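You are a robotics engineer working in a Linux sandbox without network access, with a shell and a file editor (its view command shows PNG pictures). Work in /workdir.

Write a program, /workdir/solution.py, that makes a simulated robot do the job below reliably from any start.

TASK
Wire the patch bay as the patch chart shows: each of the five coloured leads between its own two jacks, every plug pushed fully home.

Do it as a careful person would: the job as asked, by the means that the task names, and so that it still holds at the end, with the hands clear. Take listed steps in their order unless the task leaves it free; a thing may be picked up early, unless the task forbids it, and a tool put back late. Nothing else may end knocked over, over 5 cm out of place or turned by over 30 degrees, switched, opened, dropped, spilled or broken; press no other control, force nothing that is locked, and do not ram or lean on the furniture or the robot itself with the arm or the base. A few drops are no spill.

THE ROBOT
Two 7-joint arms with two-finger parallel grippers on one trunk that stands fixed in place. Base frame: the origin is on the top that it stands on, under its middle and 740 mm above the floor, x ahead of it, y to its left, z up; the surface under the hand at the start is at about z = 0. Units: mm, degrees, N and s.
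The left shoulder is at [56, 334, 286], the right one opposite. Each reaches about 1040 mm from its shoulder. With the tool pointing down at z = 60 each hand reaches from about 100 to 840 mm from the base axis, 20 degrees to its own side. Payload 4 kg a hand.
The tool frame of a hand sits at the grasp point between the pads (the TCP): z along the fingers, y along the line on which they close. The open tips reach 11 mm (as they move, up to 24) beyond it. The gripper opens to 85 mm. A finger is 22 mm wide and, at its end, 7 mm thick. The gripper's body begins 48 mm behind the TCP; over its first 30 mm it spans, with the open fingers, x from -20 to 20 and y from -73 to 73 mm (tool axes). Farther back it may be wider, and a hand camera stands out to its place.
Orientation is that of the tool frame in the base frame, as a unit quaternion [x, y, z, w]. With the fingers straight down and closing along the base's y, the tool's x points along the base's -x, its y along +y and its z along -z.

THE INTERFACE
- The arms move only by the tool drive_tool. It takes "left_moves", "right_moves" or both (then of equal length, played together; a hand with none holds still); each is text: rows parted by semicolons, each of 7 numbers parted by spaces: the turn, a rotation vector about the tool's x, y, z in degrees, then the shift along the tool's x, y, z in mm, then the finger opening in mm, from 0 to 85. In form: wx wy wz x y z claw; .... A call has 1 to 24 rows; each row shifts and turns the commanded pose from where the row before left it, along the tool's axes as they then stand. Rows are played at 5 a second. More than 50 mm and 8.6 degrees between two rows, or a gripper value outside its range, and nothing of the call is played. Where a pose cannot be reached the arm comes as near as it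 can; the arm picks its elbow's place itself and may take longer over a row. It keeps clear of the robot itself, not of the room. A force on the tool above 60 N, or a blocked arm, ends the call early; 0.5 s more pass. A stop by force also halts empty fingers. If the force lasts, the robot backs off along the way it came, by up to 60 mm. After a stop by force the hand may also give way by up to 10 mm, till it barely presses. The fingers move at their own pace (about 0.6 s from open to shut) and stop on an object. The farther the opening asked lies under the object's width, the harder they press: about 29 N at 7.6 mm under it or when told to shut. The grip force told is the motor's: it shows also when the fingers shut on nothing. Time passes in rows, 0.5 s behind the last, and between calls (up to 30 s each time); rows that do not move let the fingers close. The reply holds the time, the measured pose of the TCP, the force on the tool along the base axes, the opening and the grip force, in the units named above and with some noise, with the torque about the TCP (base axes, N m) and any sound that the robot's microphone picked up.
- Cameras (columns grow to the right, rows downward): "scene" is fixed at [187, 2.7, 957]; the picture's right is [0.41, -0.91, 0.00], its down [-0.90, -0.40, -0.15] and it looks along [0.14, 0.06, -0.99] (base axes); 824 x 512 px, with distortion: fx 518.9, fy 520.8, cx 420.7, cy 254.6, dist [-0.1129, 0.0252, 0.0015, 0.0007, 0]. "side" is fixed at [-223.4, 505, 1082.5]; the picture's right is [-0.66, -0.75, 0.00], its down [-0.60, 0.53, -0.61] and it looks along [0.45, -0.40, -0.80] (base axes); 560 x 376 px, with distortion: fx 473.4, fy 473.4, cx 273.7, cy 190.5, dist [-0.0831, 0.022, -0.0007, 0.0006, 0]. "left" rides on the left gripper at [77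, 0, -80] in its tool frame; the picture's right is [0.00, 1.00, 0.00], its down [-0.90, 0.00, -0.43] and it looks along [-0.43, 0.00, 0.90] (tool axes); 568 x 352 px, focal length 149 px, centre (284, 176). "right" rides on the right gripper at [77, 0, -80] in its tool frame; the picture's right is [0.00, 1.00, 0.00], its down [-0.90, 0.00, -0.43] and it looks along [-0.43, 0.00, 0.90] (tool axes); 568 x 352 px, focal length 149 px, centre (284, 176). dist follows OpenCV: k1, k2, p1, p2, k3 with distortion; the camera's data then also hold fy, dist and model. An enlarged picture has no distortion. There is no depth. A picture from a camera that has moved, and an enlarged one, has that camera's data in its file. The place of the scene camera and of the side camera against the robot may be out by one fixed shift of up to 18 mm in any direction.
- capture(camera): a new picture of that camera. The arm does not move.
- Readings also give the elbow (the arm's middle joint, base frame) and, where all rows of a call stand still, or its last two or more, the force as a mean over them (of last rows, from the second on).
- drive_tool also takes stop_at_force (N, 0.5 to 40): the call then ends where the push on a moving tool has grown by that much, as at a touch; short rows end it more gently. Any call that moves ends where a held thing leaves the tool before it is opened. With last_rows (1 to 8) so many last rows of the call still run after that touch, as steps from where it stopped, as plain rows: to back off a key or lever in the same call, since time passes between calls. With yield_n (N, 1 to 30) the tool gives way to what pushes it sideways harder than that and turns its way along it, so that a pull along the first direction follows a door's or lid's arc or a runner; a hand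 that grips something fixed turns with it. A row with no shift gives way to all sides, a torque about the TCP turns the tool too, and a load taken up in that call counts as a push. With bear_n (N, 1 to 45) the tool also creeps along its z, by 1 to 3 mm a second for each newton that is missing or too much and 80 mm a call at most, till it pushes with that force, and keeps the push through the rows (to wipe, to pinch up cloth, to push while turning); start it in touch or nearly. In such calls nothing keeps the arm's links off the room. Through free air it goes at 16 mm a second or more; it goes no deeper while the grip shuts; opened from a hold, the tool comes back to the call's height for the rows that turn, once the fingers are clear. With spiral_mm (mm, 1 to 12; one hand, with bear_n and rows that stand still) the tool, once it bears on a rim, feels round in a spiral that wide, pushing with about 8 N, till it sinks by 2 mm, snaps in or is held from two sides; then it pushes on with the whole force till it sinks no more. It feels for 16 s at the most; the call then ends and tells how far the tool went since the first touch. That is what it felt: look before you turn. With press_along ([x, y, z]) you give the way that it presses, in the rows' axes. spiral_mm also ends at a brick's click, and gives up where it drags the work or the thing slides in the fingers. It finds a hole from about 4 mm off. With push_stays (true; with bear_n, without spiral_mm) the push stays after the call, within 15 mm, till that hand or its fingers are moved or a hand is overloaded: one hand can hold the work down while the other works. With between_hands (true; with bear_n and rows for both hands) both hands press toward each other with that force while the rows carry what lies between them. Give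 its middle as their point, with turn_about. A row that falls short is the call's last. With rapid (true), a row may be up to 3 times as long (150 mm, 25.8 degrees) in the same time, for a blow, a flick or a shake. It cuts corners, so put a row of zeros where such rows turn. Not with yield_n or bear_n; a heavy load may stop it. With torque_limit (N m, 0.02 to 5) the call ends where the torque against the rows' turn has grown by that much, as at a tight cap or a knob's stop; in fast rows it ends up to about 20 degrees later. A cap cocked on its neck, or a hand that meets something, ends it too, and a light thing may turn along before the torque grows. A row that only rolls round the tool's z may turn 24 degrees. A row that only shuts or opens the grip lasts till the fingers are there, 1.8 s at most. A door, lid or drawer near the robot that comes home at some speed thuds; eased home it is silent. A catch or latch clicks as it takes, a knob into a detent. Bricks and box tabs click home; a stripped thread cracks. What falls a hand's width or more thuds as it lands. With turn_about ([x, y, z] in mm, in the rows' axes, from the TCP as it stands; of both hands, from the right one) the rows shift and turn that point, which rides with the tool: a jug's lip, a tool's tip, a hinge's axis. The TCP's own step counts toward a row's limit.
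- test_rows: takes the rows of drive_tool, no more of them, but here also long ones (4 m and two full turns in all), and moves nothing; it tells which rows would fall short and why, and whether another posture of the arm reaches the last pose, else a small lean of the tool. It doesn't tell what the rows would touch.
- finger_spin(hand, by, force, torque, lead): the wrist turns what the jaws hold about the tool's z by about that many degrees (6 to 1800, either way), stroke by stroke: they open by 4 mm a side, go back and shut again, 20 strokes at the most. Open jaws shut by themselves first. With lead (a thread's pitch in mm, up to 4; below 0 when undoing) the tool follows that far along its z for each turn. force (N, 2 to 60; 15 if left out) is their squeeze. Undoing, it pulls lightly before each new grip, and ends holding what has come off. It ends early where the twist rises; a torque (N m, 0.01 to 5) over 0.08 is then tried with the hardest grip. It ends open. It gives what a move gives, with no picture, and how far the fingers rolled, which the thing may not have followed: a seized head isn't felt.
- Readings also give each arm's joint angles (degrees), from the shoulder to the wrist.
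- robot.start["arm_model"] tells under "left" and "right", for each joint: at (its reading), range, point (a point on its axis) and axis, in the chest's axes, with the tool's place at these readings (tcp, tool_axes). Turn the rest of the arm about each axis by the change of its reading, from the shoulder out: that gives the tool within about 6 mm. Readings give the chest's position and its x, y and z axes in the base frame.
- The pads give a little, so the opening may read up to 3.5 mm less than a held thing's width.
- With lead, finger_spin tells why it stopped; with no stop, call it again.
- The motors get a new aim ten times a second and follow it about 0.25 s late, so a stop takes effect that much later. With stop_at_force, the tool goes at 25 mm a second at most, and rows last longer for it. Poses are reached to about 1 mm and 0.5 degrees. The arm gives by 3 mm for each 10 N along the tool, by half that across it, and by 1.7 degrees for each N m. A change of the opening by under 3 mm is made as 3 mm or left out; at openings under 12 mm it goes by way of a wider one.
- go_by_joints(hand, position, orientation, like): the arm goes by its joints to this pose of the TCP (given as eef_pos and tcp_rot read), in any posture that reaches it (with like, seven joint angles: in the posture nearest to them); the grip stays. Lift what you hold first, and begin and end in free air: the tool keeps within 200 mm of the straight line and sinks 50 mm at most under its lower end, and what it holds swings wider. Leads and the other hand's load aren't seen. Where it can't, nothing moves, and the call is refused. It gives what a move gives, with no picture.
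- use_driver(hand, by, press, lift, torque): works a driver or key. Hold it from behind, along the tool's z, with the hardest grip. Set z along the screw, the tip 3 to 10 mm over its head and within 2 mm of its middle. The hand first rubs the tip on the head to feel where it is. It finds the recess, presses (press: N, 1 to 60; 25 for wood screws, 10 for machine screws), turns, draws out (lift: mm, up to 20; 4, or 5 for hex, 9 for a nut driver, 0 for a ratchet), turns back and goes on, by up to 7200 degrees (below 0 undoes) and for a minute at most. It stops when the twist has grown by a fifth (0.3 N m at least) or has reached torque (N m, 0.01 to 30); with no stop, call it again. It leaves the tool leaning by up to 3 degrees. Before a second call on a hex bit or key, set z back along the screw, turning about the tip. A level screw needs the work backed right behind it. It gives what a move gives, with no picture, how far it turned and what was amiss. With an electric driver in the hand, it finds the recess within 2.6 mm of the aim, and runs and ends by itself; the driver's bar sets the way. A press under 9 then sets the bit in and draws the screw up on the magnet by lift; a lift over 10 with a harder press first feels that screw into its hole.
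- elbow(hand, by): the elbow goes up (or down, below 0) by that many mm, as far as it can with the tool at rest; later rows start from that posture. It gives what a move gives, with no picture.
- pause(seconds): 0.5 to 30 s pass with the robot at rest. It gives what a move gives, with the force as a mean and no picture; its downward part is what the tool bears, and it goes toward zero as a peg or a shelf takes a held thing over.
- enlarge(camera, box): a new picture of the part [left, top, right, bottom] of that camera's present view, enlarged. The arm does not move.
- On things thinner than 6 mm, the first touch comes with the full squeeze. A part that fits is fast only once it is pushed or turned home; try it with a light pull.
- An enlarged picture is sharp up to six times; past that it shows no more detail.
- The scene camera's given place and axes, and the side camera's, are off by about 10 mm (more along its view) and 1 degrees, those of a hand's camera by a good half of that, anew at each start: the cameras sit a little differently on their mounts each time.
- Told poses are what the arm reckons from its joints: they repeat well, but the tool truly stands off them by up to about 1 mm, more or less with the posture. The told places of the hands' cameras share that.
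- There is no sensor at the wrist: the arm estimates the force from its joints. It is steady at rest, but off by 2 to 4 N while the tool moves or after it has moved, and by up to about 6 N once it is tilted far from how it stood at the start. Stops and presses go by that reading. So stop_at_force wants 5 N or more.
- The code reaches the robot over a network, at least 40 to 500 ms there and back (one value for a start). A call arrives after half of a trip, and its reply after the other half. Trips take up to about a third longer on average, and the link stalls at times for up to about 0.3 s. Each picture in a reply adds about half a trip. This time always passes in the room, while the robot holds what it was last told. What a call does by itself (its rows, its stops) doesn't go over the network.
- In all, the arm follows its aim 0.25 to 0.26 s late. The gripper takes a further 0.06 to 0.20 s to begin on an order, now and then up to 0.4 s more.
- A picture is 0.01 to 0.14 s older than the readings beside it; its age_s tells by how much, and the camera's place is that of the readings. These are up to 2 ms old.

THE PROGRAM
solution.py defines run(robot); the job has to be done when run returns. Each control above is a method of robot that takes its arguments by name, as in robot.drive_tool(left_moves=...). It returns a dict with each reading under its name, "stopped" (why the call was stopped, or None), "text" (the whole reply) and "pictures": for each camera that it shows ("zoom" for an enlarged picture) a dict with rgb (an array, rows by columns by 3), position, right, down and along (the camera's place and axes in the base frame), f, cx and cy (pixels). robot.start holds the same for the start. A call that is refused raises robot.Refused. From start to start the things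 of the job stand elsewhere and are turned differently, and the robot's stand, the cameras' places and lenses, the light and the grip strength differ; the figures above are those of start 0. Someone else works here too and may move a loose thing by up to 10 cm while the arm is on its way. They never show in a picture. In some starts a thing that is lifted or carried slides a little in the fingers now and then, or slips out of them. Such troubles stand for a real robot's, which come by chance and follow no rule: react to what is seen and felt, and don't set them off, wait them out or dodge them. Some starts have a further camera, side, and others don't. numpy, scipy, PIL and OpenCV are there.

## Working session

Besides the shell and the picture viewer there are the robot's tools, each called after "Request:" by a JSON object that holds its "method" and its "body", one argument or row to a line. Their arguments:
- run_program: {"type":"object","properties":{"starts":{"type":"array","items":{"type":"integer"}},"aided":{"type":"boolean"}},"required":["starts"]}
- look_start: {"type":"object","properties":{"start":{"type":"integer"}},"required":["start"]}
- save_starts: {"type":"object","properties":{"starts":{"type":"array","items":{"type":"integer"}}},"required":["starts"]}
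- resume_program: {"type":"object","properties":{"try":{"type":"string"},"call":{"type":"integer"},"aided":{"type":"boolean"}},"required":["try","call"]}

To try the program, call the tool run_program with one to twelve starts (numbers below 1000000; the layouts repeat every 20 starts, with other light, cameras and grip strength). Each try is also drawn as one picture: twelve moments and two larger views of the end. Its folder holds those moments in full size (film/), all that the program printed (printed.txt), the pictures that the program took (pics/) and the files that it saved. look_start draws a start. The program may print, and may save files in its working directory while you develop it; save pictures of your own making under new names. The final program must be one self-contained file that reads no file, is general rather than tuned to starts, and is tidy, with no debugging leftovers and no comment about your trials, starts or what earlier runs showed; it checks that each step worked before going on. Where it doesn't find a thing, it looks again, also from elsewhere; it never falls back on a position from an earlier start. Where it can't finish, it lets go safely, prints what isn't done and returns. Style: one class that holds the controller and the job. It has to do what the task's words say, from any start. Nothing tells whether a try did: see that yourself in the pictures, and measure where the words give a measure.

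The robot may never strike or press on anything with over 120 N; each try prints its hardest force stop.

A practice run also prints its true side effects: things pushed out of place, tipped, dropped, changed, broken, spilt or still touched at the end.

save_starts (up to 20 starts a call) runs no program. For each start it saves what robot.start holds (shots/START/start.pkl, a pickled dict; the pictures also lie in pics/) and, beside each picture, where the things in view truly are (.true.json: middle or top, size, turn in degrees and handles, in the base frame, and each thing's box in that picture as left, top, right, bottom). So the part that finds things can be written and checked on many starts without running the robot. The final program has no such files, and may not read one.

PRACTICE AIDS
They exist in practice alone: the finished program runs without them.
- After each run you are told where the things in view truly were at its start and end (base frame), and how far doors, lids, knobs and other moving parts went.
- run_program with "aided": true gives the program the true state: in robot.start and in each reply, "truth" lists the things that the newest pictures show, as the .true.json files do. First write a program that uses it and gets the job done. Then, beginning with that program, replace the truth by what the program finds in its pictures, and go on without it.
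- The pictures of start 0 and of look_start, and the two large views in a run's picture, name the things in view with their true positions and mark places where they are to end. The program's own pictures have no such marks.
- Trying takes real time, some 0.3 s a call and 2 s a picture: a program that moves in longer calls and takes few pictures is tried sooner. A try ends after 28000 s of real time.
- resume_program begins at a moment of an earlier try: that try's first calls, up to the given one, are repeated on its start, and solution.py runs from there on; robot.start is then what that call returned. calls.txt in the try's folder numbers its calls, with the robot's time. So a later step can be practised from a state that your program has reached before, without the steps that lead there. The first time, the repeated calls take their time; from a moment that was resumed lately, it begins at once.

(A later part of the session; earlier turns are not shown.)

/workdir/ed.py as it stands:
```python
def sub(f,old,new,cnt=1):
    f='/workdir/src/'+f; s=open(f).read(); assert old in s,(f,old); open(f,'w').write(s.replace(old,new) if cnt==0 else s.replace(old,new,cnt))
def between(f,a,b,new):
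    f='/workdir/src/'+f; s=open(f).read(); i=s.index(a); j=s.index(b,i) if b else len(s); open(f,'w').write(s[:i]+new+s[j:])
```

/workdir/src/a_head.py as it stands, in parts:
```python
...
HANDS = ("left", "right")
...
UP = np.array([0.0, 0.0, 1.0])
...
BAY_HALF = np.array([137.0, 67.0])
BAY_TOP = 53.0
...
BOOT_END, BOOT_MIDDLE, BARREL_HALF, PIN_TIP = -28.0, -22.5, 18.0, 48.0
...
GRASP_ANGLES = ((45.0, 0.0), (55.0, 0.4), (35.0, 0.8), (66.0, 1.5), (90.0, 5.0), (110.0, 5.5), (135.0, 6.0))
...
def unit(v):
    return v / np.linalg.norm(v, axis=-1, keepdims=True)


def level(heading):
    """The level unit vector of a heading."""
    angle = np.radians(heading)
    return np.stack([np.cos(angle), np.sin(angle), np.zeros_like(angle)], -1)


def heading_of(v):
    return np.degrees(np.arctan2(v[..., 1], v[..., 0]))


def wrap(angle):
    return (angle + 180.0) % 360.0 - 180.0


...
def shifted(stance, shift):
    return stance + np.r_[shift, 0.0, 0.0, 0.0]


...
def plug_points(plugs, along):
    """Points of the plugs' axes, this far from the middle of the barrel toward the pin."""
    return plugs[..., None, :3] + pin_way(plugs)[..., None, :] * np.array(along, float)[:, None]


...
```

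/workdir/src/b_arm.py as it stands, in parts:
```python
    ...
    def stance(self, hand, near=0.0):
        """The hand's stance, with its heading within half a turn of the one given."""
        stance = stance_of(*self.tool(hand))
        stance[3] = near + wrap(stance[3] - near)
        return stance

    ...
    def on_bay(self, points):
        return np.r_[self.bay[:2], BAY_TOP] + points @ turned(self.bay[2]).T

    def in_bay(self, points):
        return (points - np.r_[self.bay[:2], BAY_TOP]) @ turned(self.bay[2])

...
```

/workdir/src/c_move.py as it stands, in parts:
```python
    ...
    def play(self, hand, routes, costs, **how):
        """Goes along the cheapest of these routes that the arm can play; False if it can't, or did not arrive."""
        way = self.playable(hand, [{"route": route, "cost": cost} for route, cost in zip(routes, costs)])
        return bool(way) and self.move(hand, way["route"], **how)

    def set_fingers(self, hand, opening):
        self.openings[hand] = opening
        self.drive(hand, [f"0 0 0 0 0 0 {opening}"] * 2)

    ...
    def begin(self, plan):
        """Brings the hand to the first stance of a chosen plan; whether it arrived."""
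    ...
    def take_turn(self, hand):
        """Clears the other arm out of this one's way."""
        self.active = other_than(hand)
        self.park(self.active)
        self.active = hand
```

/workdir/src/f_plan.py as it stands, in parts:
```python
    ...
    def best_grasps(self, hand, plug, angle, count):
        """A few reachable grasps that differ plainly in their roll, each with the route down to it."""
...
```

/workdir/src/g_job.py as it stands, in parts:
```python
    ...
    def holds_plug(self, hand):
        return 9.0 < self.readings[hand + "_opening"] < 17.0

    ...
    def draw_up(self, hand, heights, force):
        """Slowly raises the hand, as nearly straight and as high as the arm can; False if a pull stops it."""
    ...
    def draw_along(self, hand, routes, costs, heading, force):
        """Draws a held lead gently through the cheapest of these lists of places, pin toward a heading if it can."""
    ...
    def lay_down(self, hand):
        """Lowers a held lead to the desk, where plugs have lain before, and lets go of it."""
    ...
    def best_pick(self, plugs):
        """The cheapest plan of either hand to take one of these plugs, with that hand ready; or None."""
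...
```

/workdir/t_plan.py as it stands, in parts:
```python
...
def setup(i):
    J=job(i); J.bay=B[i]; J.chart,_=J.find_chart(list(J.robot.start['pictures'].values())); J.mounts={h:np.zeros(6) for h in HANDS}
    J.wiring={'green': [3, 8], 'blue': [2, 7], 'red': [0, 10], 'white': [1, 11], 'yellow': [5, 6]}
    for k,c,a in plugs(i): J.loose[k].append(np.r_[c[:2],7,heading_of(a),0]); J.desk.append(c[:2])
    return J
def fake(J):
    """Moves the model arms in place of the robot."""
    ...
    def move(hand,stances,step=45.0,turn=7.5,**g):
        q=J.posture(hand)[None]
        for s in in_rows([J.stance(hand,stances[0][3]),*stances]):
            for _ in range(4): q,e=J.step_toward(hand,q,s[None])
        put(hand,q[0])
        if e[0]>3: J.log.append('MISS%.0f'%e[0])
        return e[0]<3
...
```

```bash
cd /workdir; cat t_plan.py; head -12 runs/032_start8/printed.txt; cat /tmp/pall.txt | sed -n '/start 12/,/start 16/p'
```

```text
from dev import *
from t_col import plugs
B=pickle.load(open('bays.pkl','rb'))
def setup(i):
    J=job(i); J.bay=B[i]; J.chart,_=J.find_chart(list(J.robot.start['pictures'].values())); J.mounts={h:np.zeros(6) for h in HANDS}
    J.wiring={'green': [3, 8], 'blue': [2, 7], 'red': [0, 10], 'white': [1, 11], 'yellow': [5, 6]}
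    for k,c,a in plugs(i): J.loose[k].append(np.r_[c[:2],7,heading_of(a),0]); J.desk.append(c[:2])
    return J
def fake(J):
    """Moves the model arms in place of the robot."""
    J.readings=dict(J.readings,stopped=None); J.log=[]; J.swings=0
    def put(hand,q):
        p,a,_,_=J.forward(hand,q[None]); J.readings[hand+'_joint angles']=np.degrees(q); J.readings[hand+'_eef_pos']=p[0]; J.readings[hand+'_tcp_rot']=Rotation.from_matrix(a[0]).as_quat()
    def move(hand,stances,step=45.0,turn=7.5,**g):
        q=J.posture(hand)[None]
        for s in in_rows([J.stance(hand,stances[0][3]),*stances]):
            for _ in range(4): q,e=J.step_toward(hand,q,s[None])
        put(hand,q[0])
        if e[0]>3: J.log.append('MISS%.0f'%e[0])
        return e[0]<3
    def ask(control,**k):
        if control=='go_by_joints': put(k['hand'],np.radians(k['like'])); J.swings+=1
        return J.readings
    def fingers(hand,o): J.openings[hand]=o; J.readings[hand+'_opening']=max(o,14)
    J.move,J.ask,J.set_fingers=move,ask,fingers
    park=J.park
    def park2(h):
        park(h)
        if h not in J.parked: J.log.append('PARKFAIL')
    J.park=park2
if __name__=='__main__':
  for i in map(int,sys.argv[1:]):
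    J=setup(i); rng=np.random.default_rng(i); fake(J); print('start',i,flush=True)
    for h in HANDS: J.take_turn(h)
    rel=lambda s:'%.0f'%wrap(s[3]-J.bay[2])
    if 'ORD' in os.environ: order=[{c[0]:c for c in HUES}[x] for x in os.environ['ORD']]
    else:
        t0=time.time(); order=J.wiring_order(); print('  order',' '.join('%s%.1f'%(c[0],J.last_costs[c,frozenset(order[:k])]**(2/3)) for k,c in enumerate(order)),'%.0fs'%(time.time()-t0))
    for k in order:
        t0=time.time(); line=f'  {k:7s}'
        try:
            pl=J.best_pick(J.loose[k]); h=J.active; o=other_than(h); hold=pl['grasp']['hold']
            line+=f"{h[0]} c{pl['cost']:.1f} a{hold[3]:.0f} r{pl['grasp']['roll']:.0f} h{rel(pl['route'][3])}"
            J.begin(pl); J.move(h,pl['route'][:4]); J.set_fingers(h,0); J.loose[k]=[]; J.lift(h); line+=f" lift{J.tool(h)[0][2]:.0f}"
            def catch(o,k,sh,options):
                J.active=o; ca=J.choose(o,options)
                J.log.append(f"| show first {sh['first'][0]} j{sh['ways'][sh['first']]['jack']} c{sh['cost']:.1f} {rel(sh['route'][0])}/{rel(sh['stance'])} z{sh['spot'][2]:.0f} s{sh['route'][0][5]:.0f}"+' sw'*(sh['swing'] is not None))
                if not ca: J.log.append('NOCATCH'); return None
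                J.begin(ca); J.move(o,ca['route'][:2]); w=J.playable(o,J.catch_ways(np.r_[sh['spot']+rng.uniform(-1,1,3)*[25,45,12]+[0,0,12],rng.uniform(0,360),-90+rng.choice([4,4,32])],sh['stance']))
                if not w: J.log.append('NOWAY'); return None
                J.log.append(f"| catch c{ca['cost']:.1f} {rel(ca['route'][3])}>{rel(w['route'][3])} a{w['hold'][3]:.0f}"); J.move(o,w['route']); J.set_fingers(o,0); return w['hold']
            def plug_in(h,k,j,hold,anchor):
                J.anchor=anchor; n=J.swings; r=J.stand_over(h,j,hold) if firm(hold) else None; J.anchor=None; J.log.append('RESWING'*(J.swings>n))
                if not r: J.log.append('| NOIN'); return False
                J.log.append(f"| in{j} {rel(r[2])}"); J.move(h,r); J.seated[j]=k; return True
            J.catch,J.plug_in=catch,plug_in
            hold=J.seat_first(k,hold); (j,)=J.open_jacks(k); assert plug_in(J.active,k,j,hold,J.seated_plug(sum(J.wiring[k])-j)[:3]); J.let_go(J.active); J.log.append('SETB%d'%len(J.setbacks)*bool(J.setbacks)); J.setbacks=[]
        except (TypeError,ValueError,AssertionError) as e:
            line+=' FAILED '+repr(e)[:20]; pickle.dump(dict({a:getattr(J,a) for a in 'readings openings parked active seated setbacks loose'.split()},hold=locals().get('hold')),open(f'/tmp/fail_{i}_{k}.pkl','wb')); J.loose[k]=[]; J.seated.update({j:k for j in J.wiring[k]})
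            for h in HANDS: J.let_go(h); J.take_turn(h)
        print(line,' '.join(J.log),'%.0fs'%(time.time()-t0),flush=True); J.log.clear()
8 [ 376.2  244.2 -139.2] [ 376.2  245.2 -140.     0. ]
[4 t18 r23]  pick right cost 1.4 angle 55.0 roll 0.0 head -63 
hold [-1.7  0.  22.7 55.   0. ]
[11 t35 r48] 8 True [212. -27.  78.] [-3.8 -2.  -5.4] 14 [[145, -158, -46], [221, -25, 2]]
[13 t38 r56] 6 False [234. -23. 109.] [-0.3  0.3 -2. ] 14 [[145, -157, -46], [242, -21, 33]]
[15 t40 r63] 16 True [250. -19. 131.] [-6.   1.8 -6. ] 14 [[145, -157, -46], [259, -17, 55]]
[17 t42 r69] None True [225. -25.  97.] [ 1.5 -0.4  1.6] 14 [[145, -158, -46], [234, -23, 22]]
[19 t45 r76] 6 False [249. -20. 126.] [-1.7  1.3 -2.7] 14 [[145, -157, -46], [258, -18, 51]]
[21 t47 r81] 16 True [265. -17. 149.] [-6.1  0.8 -6.5] 14 [[142, -158, -46], [274, -15, 74]]
[23 t49 r86] None True [240. -22. 115.] [0.4 0.6 0. ] 14 [[142, -157, -46], [249, -20, 40]]
[25 t52 r92] 6 False [264. -18. 147.] [-1.8 -0.3 -3.8] 14 [[142, -158, -46], [272, -15, 71]]
[27 t54 r98] 16 True [280. -14. 168.] [-8.4  0.4 -9.1] 14 [[27, -161, -46], [288, -13, 92]]
start 12
  order b0.1 y0.2 r2.0 g4.2 w3.6 137s
  blue   r c0.6 a45 r0 h-114 lift480 | show first r j7 c1.7 15/158 z165 s-45 sw | catch c0.8 158>158 a45  | in7 15  | in2 150  10s
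  yellow l c2.1 a66 r0 h-86 lift420 | show first l j6 c1.2 150/18 z245 s-45 sw | catch c0.4 18>18 a45  | in6 150  | in5 15  9s
  red    l c0.5 a45 r0 h-82 lift480 | show first l j10 c3.8 150/45 z245 s-45 sw | catch c3.4 5>45 a45  | in10 150  | in0 60  10s
  green  r c2.3 a66 r0 h-12 lift480 | show first r j8 c10.1 0/130 z245 s-45 | catch c3.4 150>130 a45 | show first l j3 c5.6 130/-65 z245 s-45 sw | catch c3.4 -65>-65 a35  | in3 90  | in8 -60  12s
  white  r c0.7 a55 r0 h-98 lift420 | show first r j11 c5.0 30/130 z245 s-45 sw | catch c3.4 150>170 a45  | in11 15  | in1 105  7s
start 13
  order w0.0 r0.6 g0.3 b4.8 y0.1 139s
  white  l c1.3 a55 r0 h-85 FAILED TypeError("PatchBayJ  3s
  red    l c0.1 a45 r0 h-99 FAILED TypeError("PatchBayJ  3s
  green  l c1.1 a55 r0 h-10 FAILED TypeError("PatchBayJ  3s
  blue   r c1.1 a55 r0 h-110 FAILED TypeError("PatchBayJ  2s
  yellow r c1.2 a55 r0 h-117 FAILED TypeError("PatchBayJ  2s
start 14
  order b0.2 g1.7 w0.4 y0.4 r4.8 67s
  blue   r c1.0 a55 r0 h-94 FAILED TypeError("PatchBayJ  3s
  green  l c0.6 a45 r0 h-15 FAILED TypeError("PatchBayJ  4s
  white  l c0.6 a45 r0 h-86 FAILED TypeError("PatchBayJ  2s
  yellow r c0.9 a55 r0 h-94 FAILED TypeError("PatchBayJ  2s
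  red    l c0.5 a45 r0 h-94 FAILED TypeError("PatchBayJ  2s
start 15
  order w0.0 r0.6 g0.3 b1.0 y0.1 58s
  white  l c1.2 a55 r4 h-118 FAILED TypeError("PatchBayJ  3s
  red    l c0.2 a45 r0 h-94 FAILED TypeError("PatchBayJ  2s
  green  l c1.3 a45 r0 h-8 FAILED TypeError("PatchBayJ  4s
  blue   r c1.2 a55 r0 h-116 FAILED TypeError("PatchBayJ  1s
  yellow r c0.9 a55 r0 h-94 FAILED TypeError("PatchBayJ  1s
start 16
```

```bash
cd /workdir; cat > /tmp/e1.py <<'E'
from ed import *
between('g_job.py','    def draw_along(self, hand, routes','    def lay_down(self, hand):','''    def draw_to(self, hand, places, heading):
        """Draws a held lead to the first of these places that the hand can get to, its pin toward a heading if it can.

        False if a pull stops it.
        """
        here, routes, costs = self.stance(hand, heading), [], []
        for (rank, place), share, slant in product(enumerate(places), (0.0, 0.5, 1.0), (here[5], 0.0, -35.0)):
            turn = share * (here[3] - heading)
            routes.append([np.r_[place, heading + turn, 0.0, slant]])
            costs.append(rank + abs(turn) / 60 + abs(slant - here[5]) / 70)
        return self.play(hand, routes, costs, stop_at_force=6) or not self.readings["stopped"]

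    def work_free(self, hand, plug):
        """Works the cord of a held plug, which lay in this pose, out from under the bay; whether it came free.

        Steep pulls in line with the bay's middle raise its edge without dragging it. They are
        short, with slack between them, so that a cord that has hooked itself can't tip the bay.
        """
        entry, _ = self.cord_entry(plug)
        outward = self.bay[2] + heading_of(entry)
        way = unit(level(outward) + 1.75 * UP)
        foot = self.on_bay(np.r_[entry, -BAY_TOP]) + 25 * level(outward)
        self.move(hand, [shifted(self.stance(hand), -12 * UP)], step=5.0)
        self.draw_to(hand, [foot + far * way for far in (75, 100, 130)], outward)
        for _ in range(18):
            if self.draw_to(hand, [foot + far * way for far in (370, 330, 290)], outward) or not self.holds_plug(hand):
                return self.holds_plug(hand)
            self.move(hand, [shifted(self.stance(hand), 30 * way)], step=5.0, stop_at_force=16)
            self.move(hand, [shifted(self.stance(hand), -45 * way)], step=10.0)
        return False

    def lift(self, hand, plug):
        """Draws up a lead whose held plug lay in this pose; whether it hangs free."""
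        return ((self.draw_up(hand, (330.0, 280.0), 6) or self.work_free(hand, plug))
                and self.draw_up(hand, (480.0, 420.0, 360.0), 10) and self.holds_plug(hand))

''')
between('f_plan.py','    def picks(self, hand, plugs):','    @staticmethod\n    def catch_route','''    def cord_entry(self, plug):
        """Where in the bay's frame a plug's cord, run on straight, first comes near its edge; and whether it goes under."""
        cord = self.in_bay(plug_points(plug, np.arange(BOOT_END, -170.0, -5.0)))[:, :2]
        edge = np.clip(cord, -BAY_HALF, BAY_HALF)
        gaps = np.linalg.norm(cord - edge, axis=1)
        return edge[np.argmin(gaps + 0.3 * np.arange(len(cord)))], gaps.min() < 3

    def picks(self, hand, plugs):
        """Options that take one of a lead's plugs from where it rests.

        A cord that runs under the bay may be round a foot, and then comes free only by its outer end.
        """
        entries = [self.cord_entry(plug) for plug in plugs]
        outermost = max((abs(entry[0]) for entry, _ in entries), default=0.0)
        return [{"plug": plug, "grasp": grasp, "route": [*grasp["route"], shifted(grasp["stance"], 120 * UP)],
                 "cost": cost + grasp["cost"] + 5 * (under and abs(entry[0]) < outermost > BAY_HALF[0] - 25)}
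                for (plug, (entry, under)), (angle, cost) in product(zip(plugs, entries), GRASP_ANGLES)
                for grasp in self.best_grasps(hand, plug, angle, 4)]

''')
E
PYTHONPATH=. python /tmp/e1.py
sed -i 's/J.lift(h); line/J.lift(h,pl["plug"]); line/' t_plan.py
cat > t_free.py <<'E'
from t_plan import *
for i,k in [(0,'yellow'),(6,'yellow'),(8,'yellow'),(10,'yellow'),(13,'yellow'),(16,'yellow'),(17,'yellow'),(6,'white'),(8,'white'),(17,'white'),(6,'green'),(17,'green')]:
    J=setup(i); fake(J)
    for h in HANDS: J.take_turn(h)
    pl=J.best_pick(J.loose[k]); h=J.active
    J.begin(pl); J.move(h,pl['route'][:4]); J.set_fingers(h,0)
    print(i,k,h,'cost %.1f'%pl['cost'],J.in_bay(pl['plug'][:3])[:2].round(),[(e.round().tolist(),bool(u)) for e,u in map(J.cord_entry,J.loose[k])],end=' ')
    J.move(h,[shifted(J.stance(h),30*UP)])
    mv=J.move
    def m(hand,st,**g):
        r=mv(hand,st,**g); s=J.stance(hand); print('|',*(J.in_bay(s[:3])+53*UP).round().astype(int),'h%.0f s%.0f'%(wrap(s[3]-J.bay[2]),s[5]),end=' '); return r
    J.move=m; J.work_free(h,pl['plug']); J.draw_up(h,(480.0,420.0,360.0),10); print(flush=True)
E
OMP_NUM_THREADS=1 python t_free.py
```

```text
0 yellow right cost 1.6 [ 170. -132.] [([64.0, -67.0], True), ([119.0, -67.0], True)] | 163 -123 45 h-52 s35 | 173 -97 65 h-29 s35 | 300 -169 321 h-29 s35 | 300 -169 360 h-29 s35 
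6 yellow right cost 0.6 [  53. -195.] [([15.0, -63.0], True), ([57.0, -65.0], True)] | 50 -182 43 h-74 s45 | 29 -123 65 h-77 s45 | 63 -266 321 h-77 s45 | 63 -266 480 h-77 s0 
8 yellow right cost 1.4 [ 176. -131.] [([97.0, -67.0], True), ([136.0, -53.0], True)] | 171 -120 45 h-63 s35 | 194 -75 65 h-21 s35 | 331 -128 321 h-21 s35 | 374 -73 480 h-21 s-0 
10 yellow right cost 1.7 [ 141. -158.] [([102.0, -64.0], True), ([137.0, -65.0], False)] | 141 -148 45 h-91 s24 | 193 -92 65 h-25 s24 | 325 -155 321 h-25 s24 | 325 -155 480 h-25 s-45 
13 yellow right cost 0.9 [ 104. -184.] [([119.0, -66.0], True), ([137.0, -67.0], False)] | 109 -174 45 h-117 s35 | 193 -94 65 h-26 s35 | 324 -159 321 h-26 s35 | 324 -159 480 h-26 s-0 
16 yellow right cost 0.7 [ 171. -150.] [([121.0, -67.0], True), ([137.0, 18.0], False)] | 170 -138 45 h-85 s35 | 199 25 65 h7 s35 | 305 39 252 h7 s35 | 332 -98 420 h7 s-45 
17 yellow right cost 1.3 [  65. -163.] [([11.0, -63.0], True), ([53.0, -65.0], True)] | 60 -152 45 h-62 s35 | 22 -125 65 h-80 s35 | 48 -269 321 h-80 s35 | 48 -269 480 h-80 s35 
6 white right cost 1.2 [-116. -169.] [([-137.0, -67.0], False), ([-118.0, -64.0], True)] | -121 -159 45 h-67 s35 | -193 -94 65 h-154 s35 | -289 -141 252 h-154 s35 | -289 -141 480 h-154 s35 
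8 white left cost 1.3 [ -82. -166.] [([-106.0, -66.0], True), ([-65.0, -67.0], True)] | -85 -155 45 h-77 s35 | -159 -99 65 h-148 s35 | -283 -177 321 h-148 s35 | -283 -177 480 h-148 s35 
17 white right cost 0.6 [ -46. -178.] [([-60.0, -63.0], True), ([-21.0, -67.0], True)] | -43 -166 45 h-103 s35 | -40 -126 65 h-107 s35 | -84 -266 321 h-107 s35 | -84 -266 480 h-107 s35 
6 green right cost 2.0 [ 47. 133.] [([-91.0, 67.0], True), ([-119.0, 67.0], False)] | 37 131 45 h10 s24 | -173 98 65 h151 s0 | -56 20 420 h151 s0 
17 green left cost 1.7 [104. 134.] [([-13.0, 67.0], True), ([-60.0, 67.0], False)] | 92 131 45 h13 s35 | -102 113 65 h132 s-0 | -200 222 321 h132 s0 | -200 222 480 h132 s0 
```

```bash
cd /workdir && ls && wc -l src/*.py && cat build.sh && cat x6.py
```

```text
base.py
bays.pkl
build.sh
ch.py
charts.pkl
col.py
det.pkl
dev.py
ed.py
exp1.py
exp2.py
exp3.py
exp4.py
exp5.py
feas.py
kin.py
mont.py
off1.py
pairs.pkl
pics
runs
shots
shp.py
solution.py
src
src_bak_1950
src_onehand
start0
t_c2.py
t_cal.py
t_cal2.py
t_cal3.py
t_col.py
t_d1.py
t_d2.py
t_dbg.py
t_det.py
t_det2.py
t_f.py
t_f2.py
t_f3.py
t_f4.py
t_find.py
t_free.py
t_ft.py
t_h3.py
t_hang.py
t_hold.py
t_hold2.py
t_insp.py
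t_jack.py
t_lay.py
t_loop.py
t_pair.py
t_plan.py
t_set.py
t_shape.py
t_sw.py
t_v2.py
t_v3.py
t_view.py
t_wall.py
t_wall2.py
t_wall3.py
tile.py
tr.py
v
vis1.py
x1.py
x2.py
x3.py
x4.py
x5.py
x6.py
x7.py
   313 src/a_head.py
   267 src/b_arm.py
    89 src/c_move.py
   278 src/d_see.py
   315 src/e_plugs.py
   247 src/f_plan.py
   449 src/g_job.py
   142 src/z_dev.py
    27 src/z_test1.py
  2127 total
#!/bin/sh
cat src/[a-y]_*.py src/z_dev.py $1 > solution.py && python -c "import solution"

import os
def run(robot):
    J = Dev(Proxy(robot)); J.t0 = time.time(); J.pics = []; J.states = {}
    def todo():
        J.find_things(); J.mounts = {h: np.zeros(6) for h in HANDS}
        J.wiring = {'green': [3, 8], 'blue': [2, 7], 'red': [0, 10], 'white': [1, 11], 'yellow': [5, 6]}
        J.take_turn("left"); J.take_turn("right")
        def truth():
            r = J.robot.capture(camera="scene"); b, share = J.bay, 0
            return np.r_[b, share], [t for t in r["truth"] if t["name"] == "yellow plug"]
        b0, P = truth()
        P = P if len(P) == 2 else [t for t in robot.start["truth"] if t["name"] == "yellow plug"]
        BB = pickle.load(open("/workdir/bays.pkl", "rb"))
        def yel(i): return np.mean([t["centre"] for t in json.load(open(f"/workdir/shots/{i}/pics/000_scene.true.json"))["things"] if t["name"] == "yellow plug"], 0)
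        import json
        lay = min((0, 6, 8, 10, 13, 16, 17), key=lambda i: np.linalg.norm(yel(i) - np.mean([t["centre"] for t in P], 0)))
        J.bay = np.array(BB[lay], float); print(lay, J.bay, b0)
        plugs = []
        for t in P:
            h = max((t["yaw"] + 90, t["yaw"] - 90), key=lambda h: -(level(h) @ turned(J.bay[2]))[1])
            plugs.append(np.r_[np.array(t["centre"]) - 10 * level(h), h, 0])
        plugs.sort(key=lambda p: J.in_bay(p[:3])[0] * WHICH); plug = plugs[0]; J.loose["yellow"] = plugs
        plan = J.best_pick([plug]); hand = J.active
        J.begin(plan); J.move(hand, plan["route"][:2]); print("hold", J.take(plan, plug))
        move = J.move
        def logged(hand, stances, *a, **k):
            ok = move(hand, stances, *a, **k); b, P = truth()
            J.say(k.get("stop_at_force"), ok, J.in_bay(J.tool(hand)[0]).round() + [0, 0, 53], (np.array(J.readings[hand + "_contact_force"]) @ turned(J.bay[2])), round(J.readings[hand + "_opening"]), [J.in_bay(np.array(t["centre"])).round().astype(int).tolist() for t in P])
            return ok
        J.move = logged
        print("lift", PatchBayJob.lift(J, hand, plug))
    finish(J, todo)
WHICH = 1
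```

```bash
cd /workdir && cat src/g_job.py
```

```text
    # ------------------------------------------------------------ handling

    def holds_plug(self, hand):
        return 9.0 < self.readings[hand + "_opening"] < 17.0

    def sight(self, plan, colour):
        """Looks at a plan's plug from close by; its pose, or None if it isn't there."""
        hand, where = plan["hand"], plan["plug"][:3]
        pictures = self.begin(plan) and self.take_pair(hand, plan["route"][:2], where, 65.0)
        if not pictures:
            return None
        self.look_for_bay(hand)
        near = [each for each, plugs in self.loose.items() if any(np.linalg.norm(plug[:3] - where) < 70 for plug in plugs)]
        self.note_plugs(pictures, near)
        plug = min(self.loose[colour], key=lambda plug: np.linalg.norm(plug[:3] - where), default=None)
        return plug if plug is not None and np.linalg.norm(plug[:3] - where) < 30 else None

    def take(self, plan, plug):
        """Grasps a plug from where the hand has looked at it, much as planned; the hold, or None with the hand empty."""
        hand, route = plan["hand"], plan["route"]
        options = []
        for grasp in self.grasps(hand, plug, plan["grasp"]["hold"][3], margin=0.0):
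            change = wrap(grasp["stance"][3:] - route[3][3:])
            if np.linalg.norm(change) < 25:
                stance = np.r_[grasp["stance"][:3], route[3][3:] + change]
                options.append({"route": [backed(stance, far) for far in (np.linalg.norm(route[2] - route[3]), 18, 0)],
                                "hold": grasp["hold"], "cost": grasp["cost"] + np.linalg.norm(change) / 40})
        grasp = self.playable(hand, options)
        if not grasp:
            return None
        if self.move(hand, grasp["route"][:2], step=30.0):
            self.move(hand, grasp["route"][2:], step=5.0, stop_at_force=10)
            if np.linalg.norm(self.tool(hand)[0] - grasp["route"][2][:3]) < 5.5:
                self.set_fingers(hand, 0.0)
                if self.holds_plug(hand):
                    return grasp["hold"]
        self.let_go(hand)
        return None

    def sight_hanging(self, hand, colour, route, near, reach, least):
        """Looks for a hanging plug from the first two stances of a route; its pose, or None."""
        pictures = self.take_pair(hand, route[:2], near + [[0, 0, 30], [0, 0, -50]], reach)
        return self.find_hanging(pictures, colour, near, reach, least) if pictures else None

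    def catch(self, hand, colour, showing, options):
        """Grasps the plug that hangs from the other hand; the hold, or None with the hand empty."""
        self.active = hand
        plan = self.choose(hand, options)
        self.set_fingers(hand, WIDE_GAP)
        if not (plan and self.begin(plan)):
            return None
        self.ask("pause", seconds=5)
        plug = self.sight_hanging(hand, colour, plan["route"], showing["spot"], 90.0, 1.25)
        for _ in range(4):
            way = plug is not None and self.playable(hand, self.catch_ways(plug, showing["stance"]))
            if not way:
                break
            before, plug = plug, self.sight_hanging(hand, colour, way["route"], plug[:3], 30.0, 1.45)
            if plug is not None and np.linalg.norm(plug[:3] - before[:3]) < 12:
                route = [shifted(stance, plug[:3] - before[:3]) for stance in way["route"][2:]]
                if self.move(hand, route, step=12.0):
                    self.set_fingers(hand, 0.0)
                    if self.holds_plug(hand):
                        return way["hold"]
                    self.set_fingers(hand, WIDE_GAP)
                self.move(hand, route[:1], step=12.0)
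                self.ask("pause", seconds=6)
        self.play(hand, [plan["route"][1:2]], [0])
        return None

    def let_go(self, hand):
        """Opens the fingers and draws the hand back along them, out of any cord, and up."""
        self.set_fingers(hand, GAP)
        here = self.stance(hand)
        backs = [shifted(drawn_back(here, far), 12 * UP) for far in (150, 110, 70, 35, 0)]
        if not self.play(hand, [[back, raised(back, SAFE_Z)] for back in backs], range(0, 10, 2), step=25.0):
            self.move(hand, [raised(self.stance(hand), SAFE_Z)], step=25.0)

    def draw_up(self, hand, heights, force):
        """Slowly raises the hand, as nearly straight and as high as the arm can; False if a pull stops it."""
        here = self.stance(hand)
        inward = unit((self.models[hand]["points"][1] - here[:3]) * [1, 1, 0])
        routes, costs = [], []
        for height, far, slant in product(heights, (0, 70, 140), (here[5], 0.0, -45.0)):
            top = raised(shifted(here, far * inward), height)
            routes.append([raised(here, 110), np.r_[top[:4], 0.0, slant]])
            costs.append((heights[0] - height) / 50 + far / 70 + abs(slant - here[5]) / 100)
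        return self.play(hand, routes, costs, stop_at_force=force) or not self.readings["stopped"]

    def draw_to(self, hand, places, heading):
        """Draws a held lead to the first of these places that the hand can get to, its pin toward a heading if it can.

        False if a pull stops it.
        """
        here, routes, costs = self.stance(hand, heading), [], []
        for (rank, place), share, slant in product(enumerate(places), (0.0, 0.5, 1.0), (here[5], 0.0, -35.0)):
            turn = share * (here[3] - heading)
            routes.append([np.r_[place, heading + turn, 0.0, slant]])
            costs.append(rank + abs(turn) / 60 + abs(slant - here[5]) / 70)
        return self.play(hand, routes, costs, stop_at_force=6) or not self.readings["stopped"]

    def work_free(self, hand, plug):
        """Works the cord of a held plug, which lay in this pose, out from under the bay; whether it came free.

        Steep pulls in line with the bay's middle raise its edge without dragging it. They are
        short, with slack between them, so that a cord that has hooked itself can't tip the bay.
        """
        entry, _ = self.cord_entry(plug)
        outward = self.bay[2] + heading_of(entry)
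        way = unit(level(outward) + 1.75 * UP)
        foot = self.on_bay(np.r_[entry, -BAY_TOP]) + 25 * level(outward)
        self.move(hand, [shifted(self.stance(hand), -12 * UP)], step=5.0)
        self.draw_to(hand, [foot + far * way for far in (75, 100, 130)], outward)
        for _ in range(18):
            if self.draw_to(hand, [foot + far * way for far in (370, 330, 290)], outward) or not self.holds_plug(hand):
                return self.holds_plug(hand)
            self.move(hand, [shifted(self.stance(hand), 30 * way)], step=5.0, stop_at_force=16)
            self.move(hand, [shifted(self.stance(hand), -45 * way)], step=10.0)
        return False

    def lift(self, hand, plug):
        """Draws up a lead whose held plug lay in this pose; whether it hangs free."""
        return ((self.draw_up(hand, (330.0, 280.0), 6) or self.work_free(hand, plug))
                and self.draw_up(hand, (480.0, 420.0, 360.0), 10) and self.holds_plug(hand))

    def lay_down(self, hand):
        """Lowers a held lead to the desk, where plugs have lain before, and lets go of it."""
        here = self.stance(hand)
        ends = [np.r_[spot, 35.0, here[3] + turn, 0, 0] for spot in self.desk[:20] for turn in (0, -60, 60)]
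        others = [plug[:3] for plugs in self.loose.values() for plug in plugs]
        costs = [np.linalg.norm(end - here) / 200 + 3 * ramp(self.room_distance(end[:3]), 90, 30)
                 + 3 * any(np.linalg.norm(end[:3] - other) < 90 for other in others) for end in ends]
        self.play(hand, [[raised(here, 420), raised(end, 420), end] for end in ends], costs, step=25.0)
        self.let_go(hand)

    def stand_over(self, hand, jack, hold):
        """The route that stands a held plug over a jack and takes it home; None if there is no room.

        If the arm can't play one from its posture, it changes that first.
        """
        here, ways = self.stance(hand), self.insertions(hand, jack, hold)
        way = self.playable(hand, [
            {"route": [raised(self.over(home), here[2]), self.over(home), home],
             "cost": way["cost"] + abs(home[3] - here[3]) / 45}
            for way in ways for home in self.windings(way["stance"], here[3])])
        if way:
            return way["route"]
        plan = self.choose(hand, [dict(way, route=[self.over(way["stance"]), way["stance"]]) for way in ways])
        return [plan["route"][0], *plan["route"]] if plan and self.begin(plan) else None

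    def line_up(self, hand, jack, grasped):
        """Stands the held plug over a jack, as both measure; the stance in which it will be home, or None."""
        route = self.stand_over(hand, jack, grasped) if firm(grasped) else None
        for _ in range(4):
            if not (route and self.move(hand, route[:2], step=30.0) and self.holds_plug(hand)):
                break
            hold = self.measure_hold(hand, grasped)
            if hold is None and self.move(hand, [shifted(self.stance(hand), 30 * UP)]):
                hold = self.measure_hold(hand, grasped)
            if hold is None or not firm(hold):
                break
            picture = self.photograph(hand, self.on_bay(JACKS[jack]), 85.0)
            if not (self.track_bay(picture, least=0.2) or self.look_for_bay(hand)):
                break
            route = self.stand_over(hand, jack, hold)
            miss = route and route[1] - self.stance(hand)
            if route and np.linalg.norm(miss[:2]) < 25 and np.linalg.norm(miss[3:]) < 9:
                return shifted(route[2], self.jack_places(picture)[jack] - self.on_bay(JACKS[jack]))
        return None

    def sweep_to(self, hand, home, heading):
        """Brings the pin down beside its jack and low across it, to push the cords that lie there out of its way."""
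        high, low = shifted(self.over(home), 30 * UP), shifted(home, UP * (PIN_LENGTH + 3))
        routes = [[shifted(high, before * level(heading)), shifted(low, before * level(heading)),
                   shifted(low, -beyond * level(heading)), low] for before, beyond in ((23, 23), (23, 12), (16, 16), (16, 5))]
        self.move(hand, [high], step=25.0)
        self.play(hand, routes, range(0, 8, 2), step=5.0, stop_at_force=12)

    def enter(self, hand, home, offsets):
        """Feels for the jack's mouth at these offsets; the stance for home once the pin is in, or None.

        It gives up where the pin is stopped above the bay's top.
        """
        for offset in offsets:
            aim = shifted(home, turned(home[3]) @ np.r_[offset, 0])
            if not self.move(hand, [shifted(aim, UP * (PIN_LENGTH + 5))], step=25.0) or not self.holds_plug(hand):
                return None
            self.move(hand, [shifted(aim, UP * (PIN_LENGTH - 12))], step=2.5, stop_at_force=10)
            tip = self.stance(hand)[2] - aim[2] - PIN_LENGTH
            self.last_tips.append(tip)
            if tip < -7:
                return aim
            if tip > 3.5:
                return None
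            self.move(hand, [shifted(self.stance(hand, home[3]), 8 * UP)])
        return None

    def push_home(self, hand, home):
        """Pushes the pin down its jack and eases off; whether the plug was heard to snap home."""
        self.heard.discard("snap")
        goal = shifted(home, -4 * UP)
        for _ in range(3):
            self.move(hand, [goal], step=3.0, stop_at_force=40)
            push = self.readings[hand + "_contact_force"][2]
            if "snap" in self.heard or self.readings["stopped"] or push > 32:
                break
            goal = shifted(self.stance(hand), -3 * UP)
        self.last_push = (self.stance(hand)[2] - home[2], push, bool(self.readings["stopped"]))
        self.move(hand, [shifted(self.stance(hand), UP * 0.18 * max(push, 0))])
        return "snap" in self.heard

    def plug_in(self, hand, colour, jack, hold, anchor):
        """Puts a held plug, whose twin is at the anchor, into a jack; whether it went home."""
        self.anchor = anchor
        outward = self.bay[2] + 90 * np.sign(JACKS[jack, 1])
        for count, (offsets, sweep) in enumerate(TRIES):
            home = self.line_up(hand, jack, hold)
            if home is None:
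                break
            if sweep is not None:
                self.sweep_to(hand, home, outward + sweep)
            aim = self.enter(hand, home, offsets)
            if aim is not None and self.push_home(hand, aim):
                self.seated[jack] = colour
                break
            self.setbacks += [home] * (count % 2)
            self.move(hand, [raised(self.stance(hand), self.over(home)[2])], step=15.0)
        self.anchor = None
        return jack in self.seated

    def hand_over(self, hand, hold):
        """Raises a hand until the lead can hang from it once the other hand lets go."""
        self.active = hand
        plug, heading = self.tool(other_than(hand))[0], self.stance(hand)[3]
        tops = [self.hanger(plug - slack * UP, heading, slant, hold) for slack in (50, 100, 150) for slant in (-45.0, -10.0)]
        self.play(hand, [[top] for top in tops], range(0, 12, 2), step=30.0)

    def hold_both(self, colour, hold):
        """Has the free hand catch the twin of the active hand's plug; the pairing that they stand ready for, or None."""
        hand, other = self.active, other_than(self.active)
        for _ in range(6):
            self.take_turn(hand)
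            showing = self.holds_plug(hand) and self.choose(hand, self.showings(hand, colour, hold))
            if not showing:
                break
            options = self.catches(other, colour, showing)
            shown = self.choose(other, options) and self.begin(showing) and self.holds_plug(hand)
            caught = self.catch(other, colour, showing, options) if shown else None
            if caught is not None:
                self.play(other, [[raised(showing["stance"], self.stance(other)[2] + 25)]], [0], step=30.0)
                self.active = hand
                ready = self.play(hand, [showing["route"][1:2]], [0], step=30.0)
                self.active = other
                if ready:
                    self.play(other, [[showing["stance"]]], [0], step=30.0)
                    return dict(showing, holds={hand: hold, other: caught})
                self.let_go(other)
            self.setbacks.append(showing["stance"])
        self.take_turn(hand)
        return None

    def seat_first(self, colour, hold):
        """Seats one plug of the lead that the active hand holds up, catching anew a plug that won't go in.

        The hand that holds the lead afterwards is the active one; gives its hold.
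        """
        for _ in range(4):
            pair = self.hold_both(colour, hold)
            if not pair:
                break
            first = self.active = pair["first"]
            second, hold = other_than(first), pair["holds"][first]
            way = pair["ways"][first]
            done = "anew" not in way and self.plug_in(first, colour, way["jack"], hold, self.tool(second)[0])
            if done or self.holds_plug(second):
                hold = pair["holds"][second]
                if not done:
                    self.hand_over(second, hold)
                self.active = first
                self.let_go(first)
                self.take_turn(second)
            if done:
                break
        return hold

    def best_pick(self, plugs):
        """The cheapest plan of either hand to take one of these plugs, with that hand ready; or None."""
        hand, other = self.active, other_than(self.active)
        plan = self.choose(hand, self.picks(hand, plugs))
        if not plan or plan["cost"] > 2.5:
            options = self.picks(other, plugs)
            better = self.choose(other, options)
            if better and (not plan or better["cost"] < plan["cost"] - 1):
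                self.take_turn(other)
                plan = self.choose(other, options)
        if plan and self.openings[self.active] != GAP:
            self.set_fingers(self.active, GAP)
        return plan

    def take_loose(self, colour, variety):
        """Finds a lead on the desk and grasps one of its plugs; the hold, or None."""
        self.search_desk([colour], 12, 1, variety)
        if len(self.loose[colour]) == 1:
            self.survey(self.loose[colour][0], variety)
        plan = self.best_pick(self.loose[colour])
        if not plan:
            self.loose[colour] = []
            return None
        plug = self.sight(plan, colour)
        hold = None if plug is None else self.take(plan, plug)
        if hold is None:
            self.setbacks.append(plan["route"][3])
            self.survey(plan["plug"], variety)
        return hold

    def take_seated(self, jack):
        """Pulls a plug out of its jack; the hold, or None."""
        colour = self.seated.pop(jack)
        plan = self.best_pick([self.seated_plug(jack)])
        if plan and self.begin(plan):
            self.look_for_bay(self.active)
            hold = self.take(plan, self.seated_plug(jack))
            if hold is not None:
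                self.move(self.active, [shifted(self.stance(self.active), (PIN_LENGTH + 15) * UP)], step=8.0)
                if self.holds_plug(self.active):
                    self.heard.discard("pop")
                    self.proud.pop(jack, None)
                    return hold
                self.let_go(self.active)
            self.setbacks.append(plan["route"][3])
        self.seated[jack] = colour
        self.inspect()
        return None

    def wire(self, colour, variety):
        """One try at getting a lead into its jacks; a lead that is partly in is pulled and plugged anew."""
        taken = sorted(set(self.wiring[colour]) & set(self.seated), key=lambda jack: jack not in self.proud)
        hold = self.take_seated(taken[0]) if taken else self.take_loose(colour, variety)
        if hold is None:
            return
        self.loose[colour] = []
        if len(taken) < 2:
            self.lift(self.active)
            hold = self.seat_first(colour, hold)
        hand, jacks = self.active, self.open_jacks(colour)
        if len(jacks) == 2 and self.holds_plug(hand):
            self.lay_down(hand)
            return
        if len(jacks) == 1 and self.holds_plug(hand):
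            twin = self.seated_plug(sum(self.wiring[colour]) - jacks[0])
            if not self.plug_in(hand, colour, jacks[0], hold, twin[:3]):
                self.play(hand, [[shifted(self.stance(hand), -drop * UP)] for drop in (70, 45, 20)], range(3), stop_at_force=7)
        self.let_go(hand)
        if self.is_wired(colour):
            self.setbacks = []

    def is_wired(self, colour):
        return all(jack in self.seated and jack not in self.proud for jack in self.wiring[colour])

    # ------------------------------------------------------------ the job

    def find_things(self):
        """Finds the bay and the chart from afar, with the hands drawn aside if need be; whether they show."""
        pictures = self.robot.start["pictures"]
        for _ in range(4):
            found = [self.find_bay(picture, (380, 0), (280, 620)) for picture in pictures.values()]
            best, share, _ = max(found, key=lambda each: each[1])
            if share > 0.7:
                self.bay = np.median([bay for bay, share, _ in found if share > 0.7 and np.abs(bay - best).max() < 60], 0)
                self.chart, _ = self.find_chart(list(pictures.values()))
                return True
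            for hand, side in zip(HANDS, (1, -1)):
                self.move(hand, [shifted(self.stance(hand), [-30.0, 60.0 * side, 40.0])])
            pictures = {name: self.ask("capture", camera=name)["pictures"][name] for name in pictures}
        return False

    def read_wiring(self):
        """Reads the chart from close by, from another side if it doesn't read plainly."""
        hand = self.active
        for turn in (0, 30, -30, 15, -15):
            middle = self.on_chart(self.chart[None], np.zeros((1, 2)))[0, 0]
            options = self.views_of(hand, middle, 300.0, (25.0, 45.0))
            for option in options:
                option["cost"] = abs(wrap(option["route"][0][3] - self.chart[2] - 90 - turn)) / 20
            plan = self.choose(hand, [option for option in options if option["cost"] < 3])
            if plan and self.begin(plan):
                picture = self.photograph(hand, middle, 190.0)
                chart, plainness = self.find_chart([picture])
                if plainness > 0.75:
                    self.chart = chart
                    self.wiring = self.read_chart(picture)
                    if self.wiring:
                        return True
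        return False

    def get_bearings(self):
        """Finds the bay, sets the hands' cameras right and reads the chart; whether the work can begin."""
        if not self.find_things():
            return False
        for hand in 2 * HANDS:
            if hand not in self.mounts:
                self.take_turn(hand)
                self.calibrate(hand)
        for hand in reversed(self.mounts) if len(self.mounts) == 2 else ():
            self.take_turn(hand)
            if self.read_wiring():
                return True
        return False

    def inspect(self):
        """Looks at the bay from several sides and notes the plugs that have left their jacks or stand proud."""
        hand, seen_from, views = self.active, [], []
        self.take_turn(hand)
        for _ in range(7):
            if len(views) < 4 and self.fresh_view(hand, self.views_of(hand, self.on_bay(20 * UP), 330.0, (35.0,)), seen_from):
                self.tag = "inspect"
                picture = self.photograph(hand, self.on_bay(JACKS + 20 * UP), 30.0)
                if self.track_bay(picture, least=0.2) or self.look_for_bay(hand):
                    views.append((picture, self.jack_places(picture)))
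        allowed = 2.5 if "pop" in self.heard else 4.0
        self.heard.discard("pop")
        for jack in list(self.seated) if views else ():
            rise, plainness = self.rise_of(views, jack)
            self.proud.pop(jack, None)
            if plainness < 0.22:
                del self.seated[jack]
            elif rise > allowed:
                self.proud[jack] = rise

    def run(self):
        if not self.get_bearings():
            print("Not done: the bay or the chart could not be made out.")
            return
        self.search_desk(self.wiring, 4, 2)
        order = self.wiring_order()
        for lap in range(4):
            for colour, count in product(order, range(3)):
                if not self.is_wired(colour):
                    self.wire(colour, variety=2.0 * (lap + count > 1))
                    if "pop" in self.heard:
                        self.inspect()
            self.inspect()
            if all(map(self.is_wired, order)):
                break
        self.park(self.active)
        for colour in order:
            if not self.is_wired(colour):
                print(f"Not done: the {colour} lead is not home in both of its jacks.")
```

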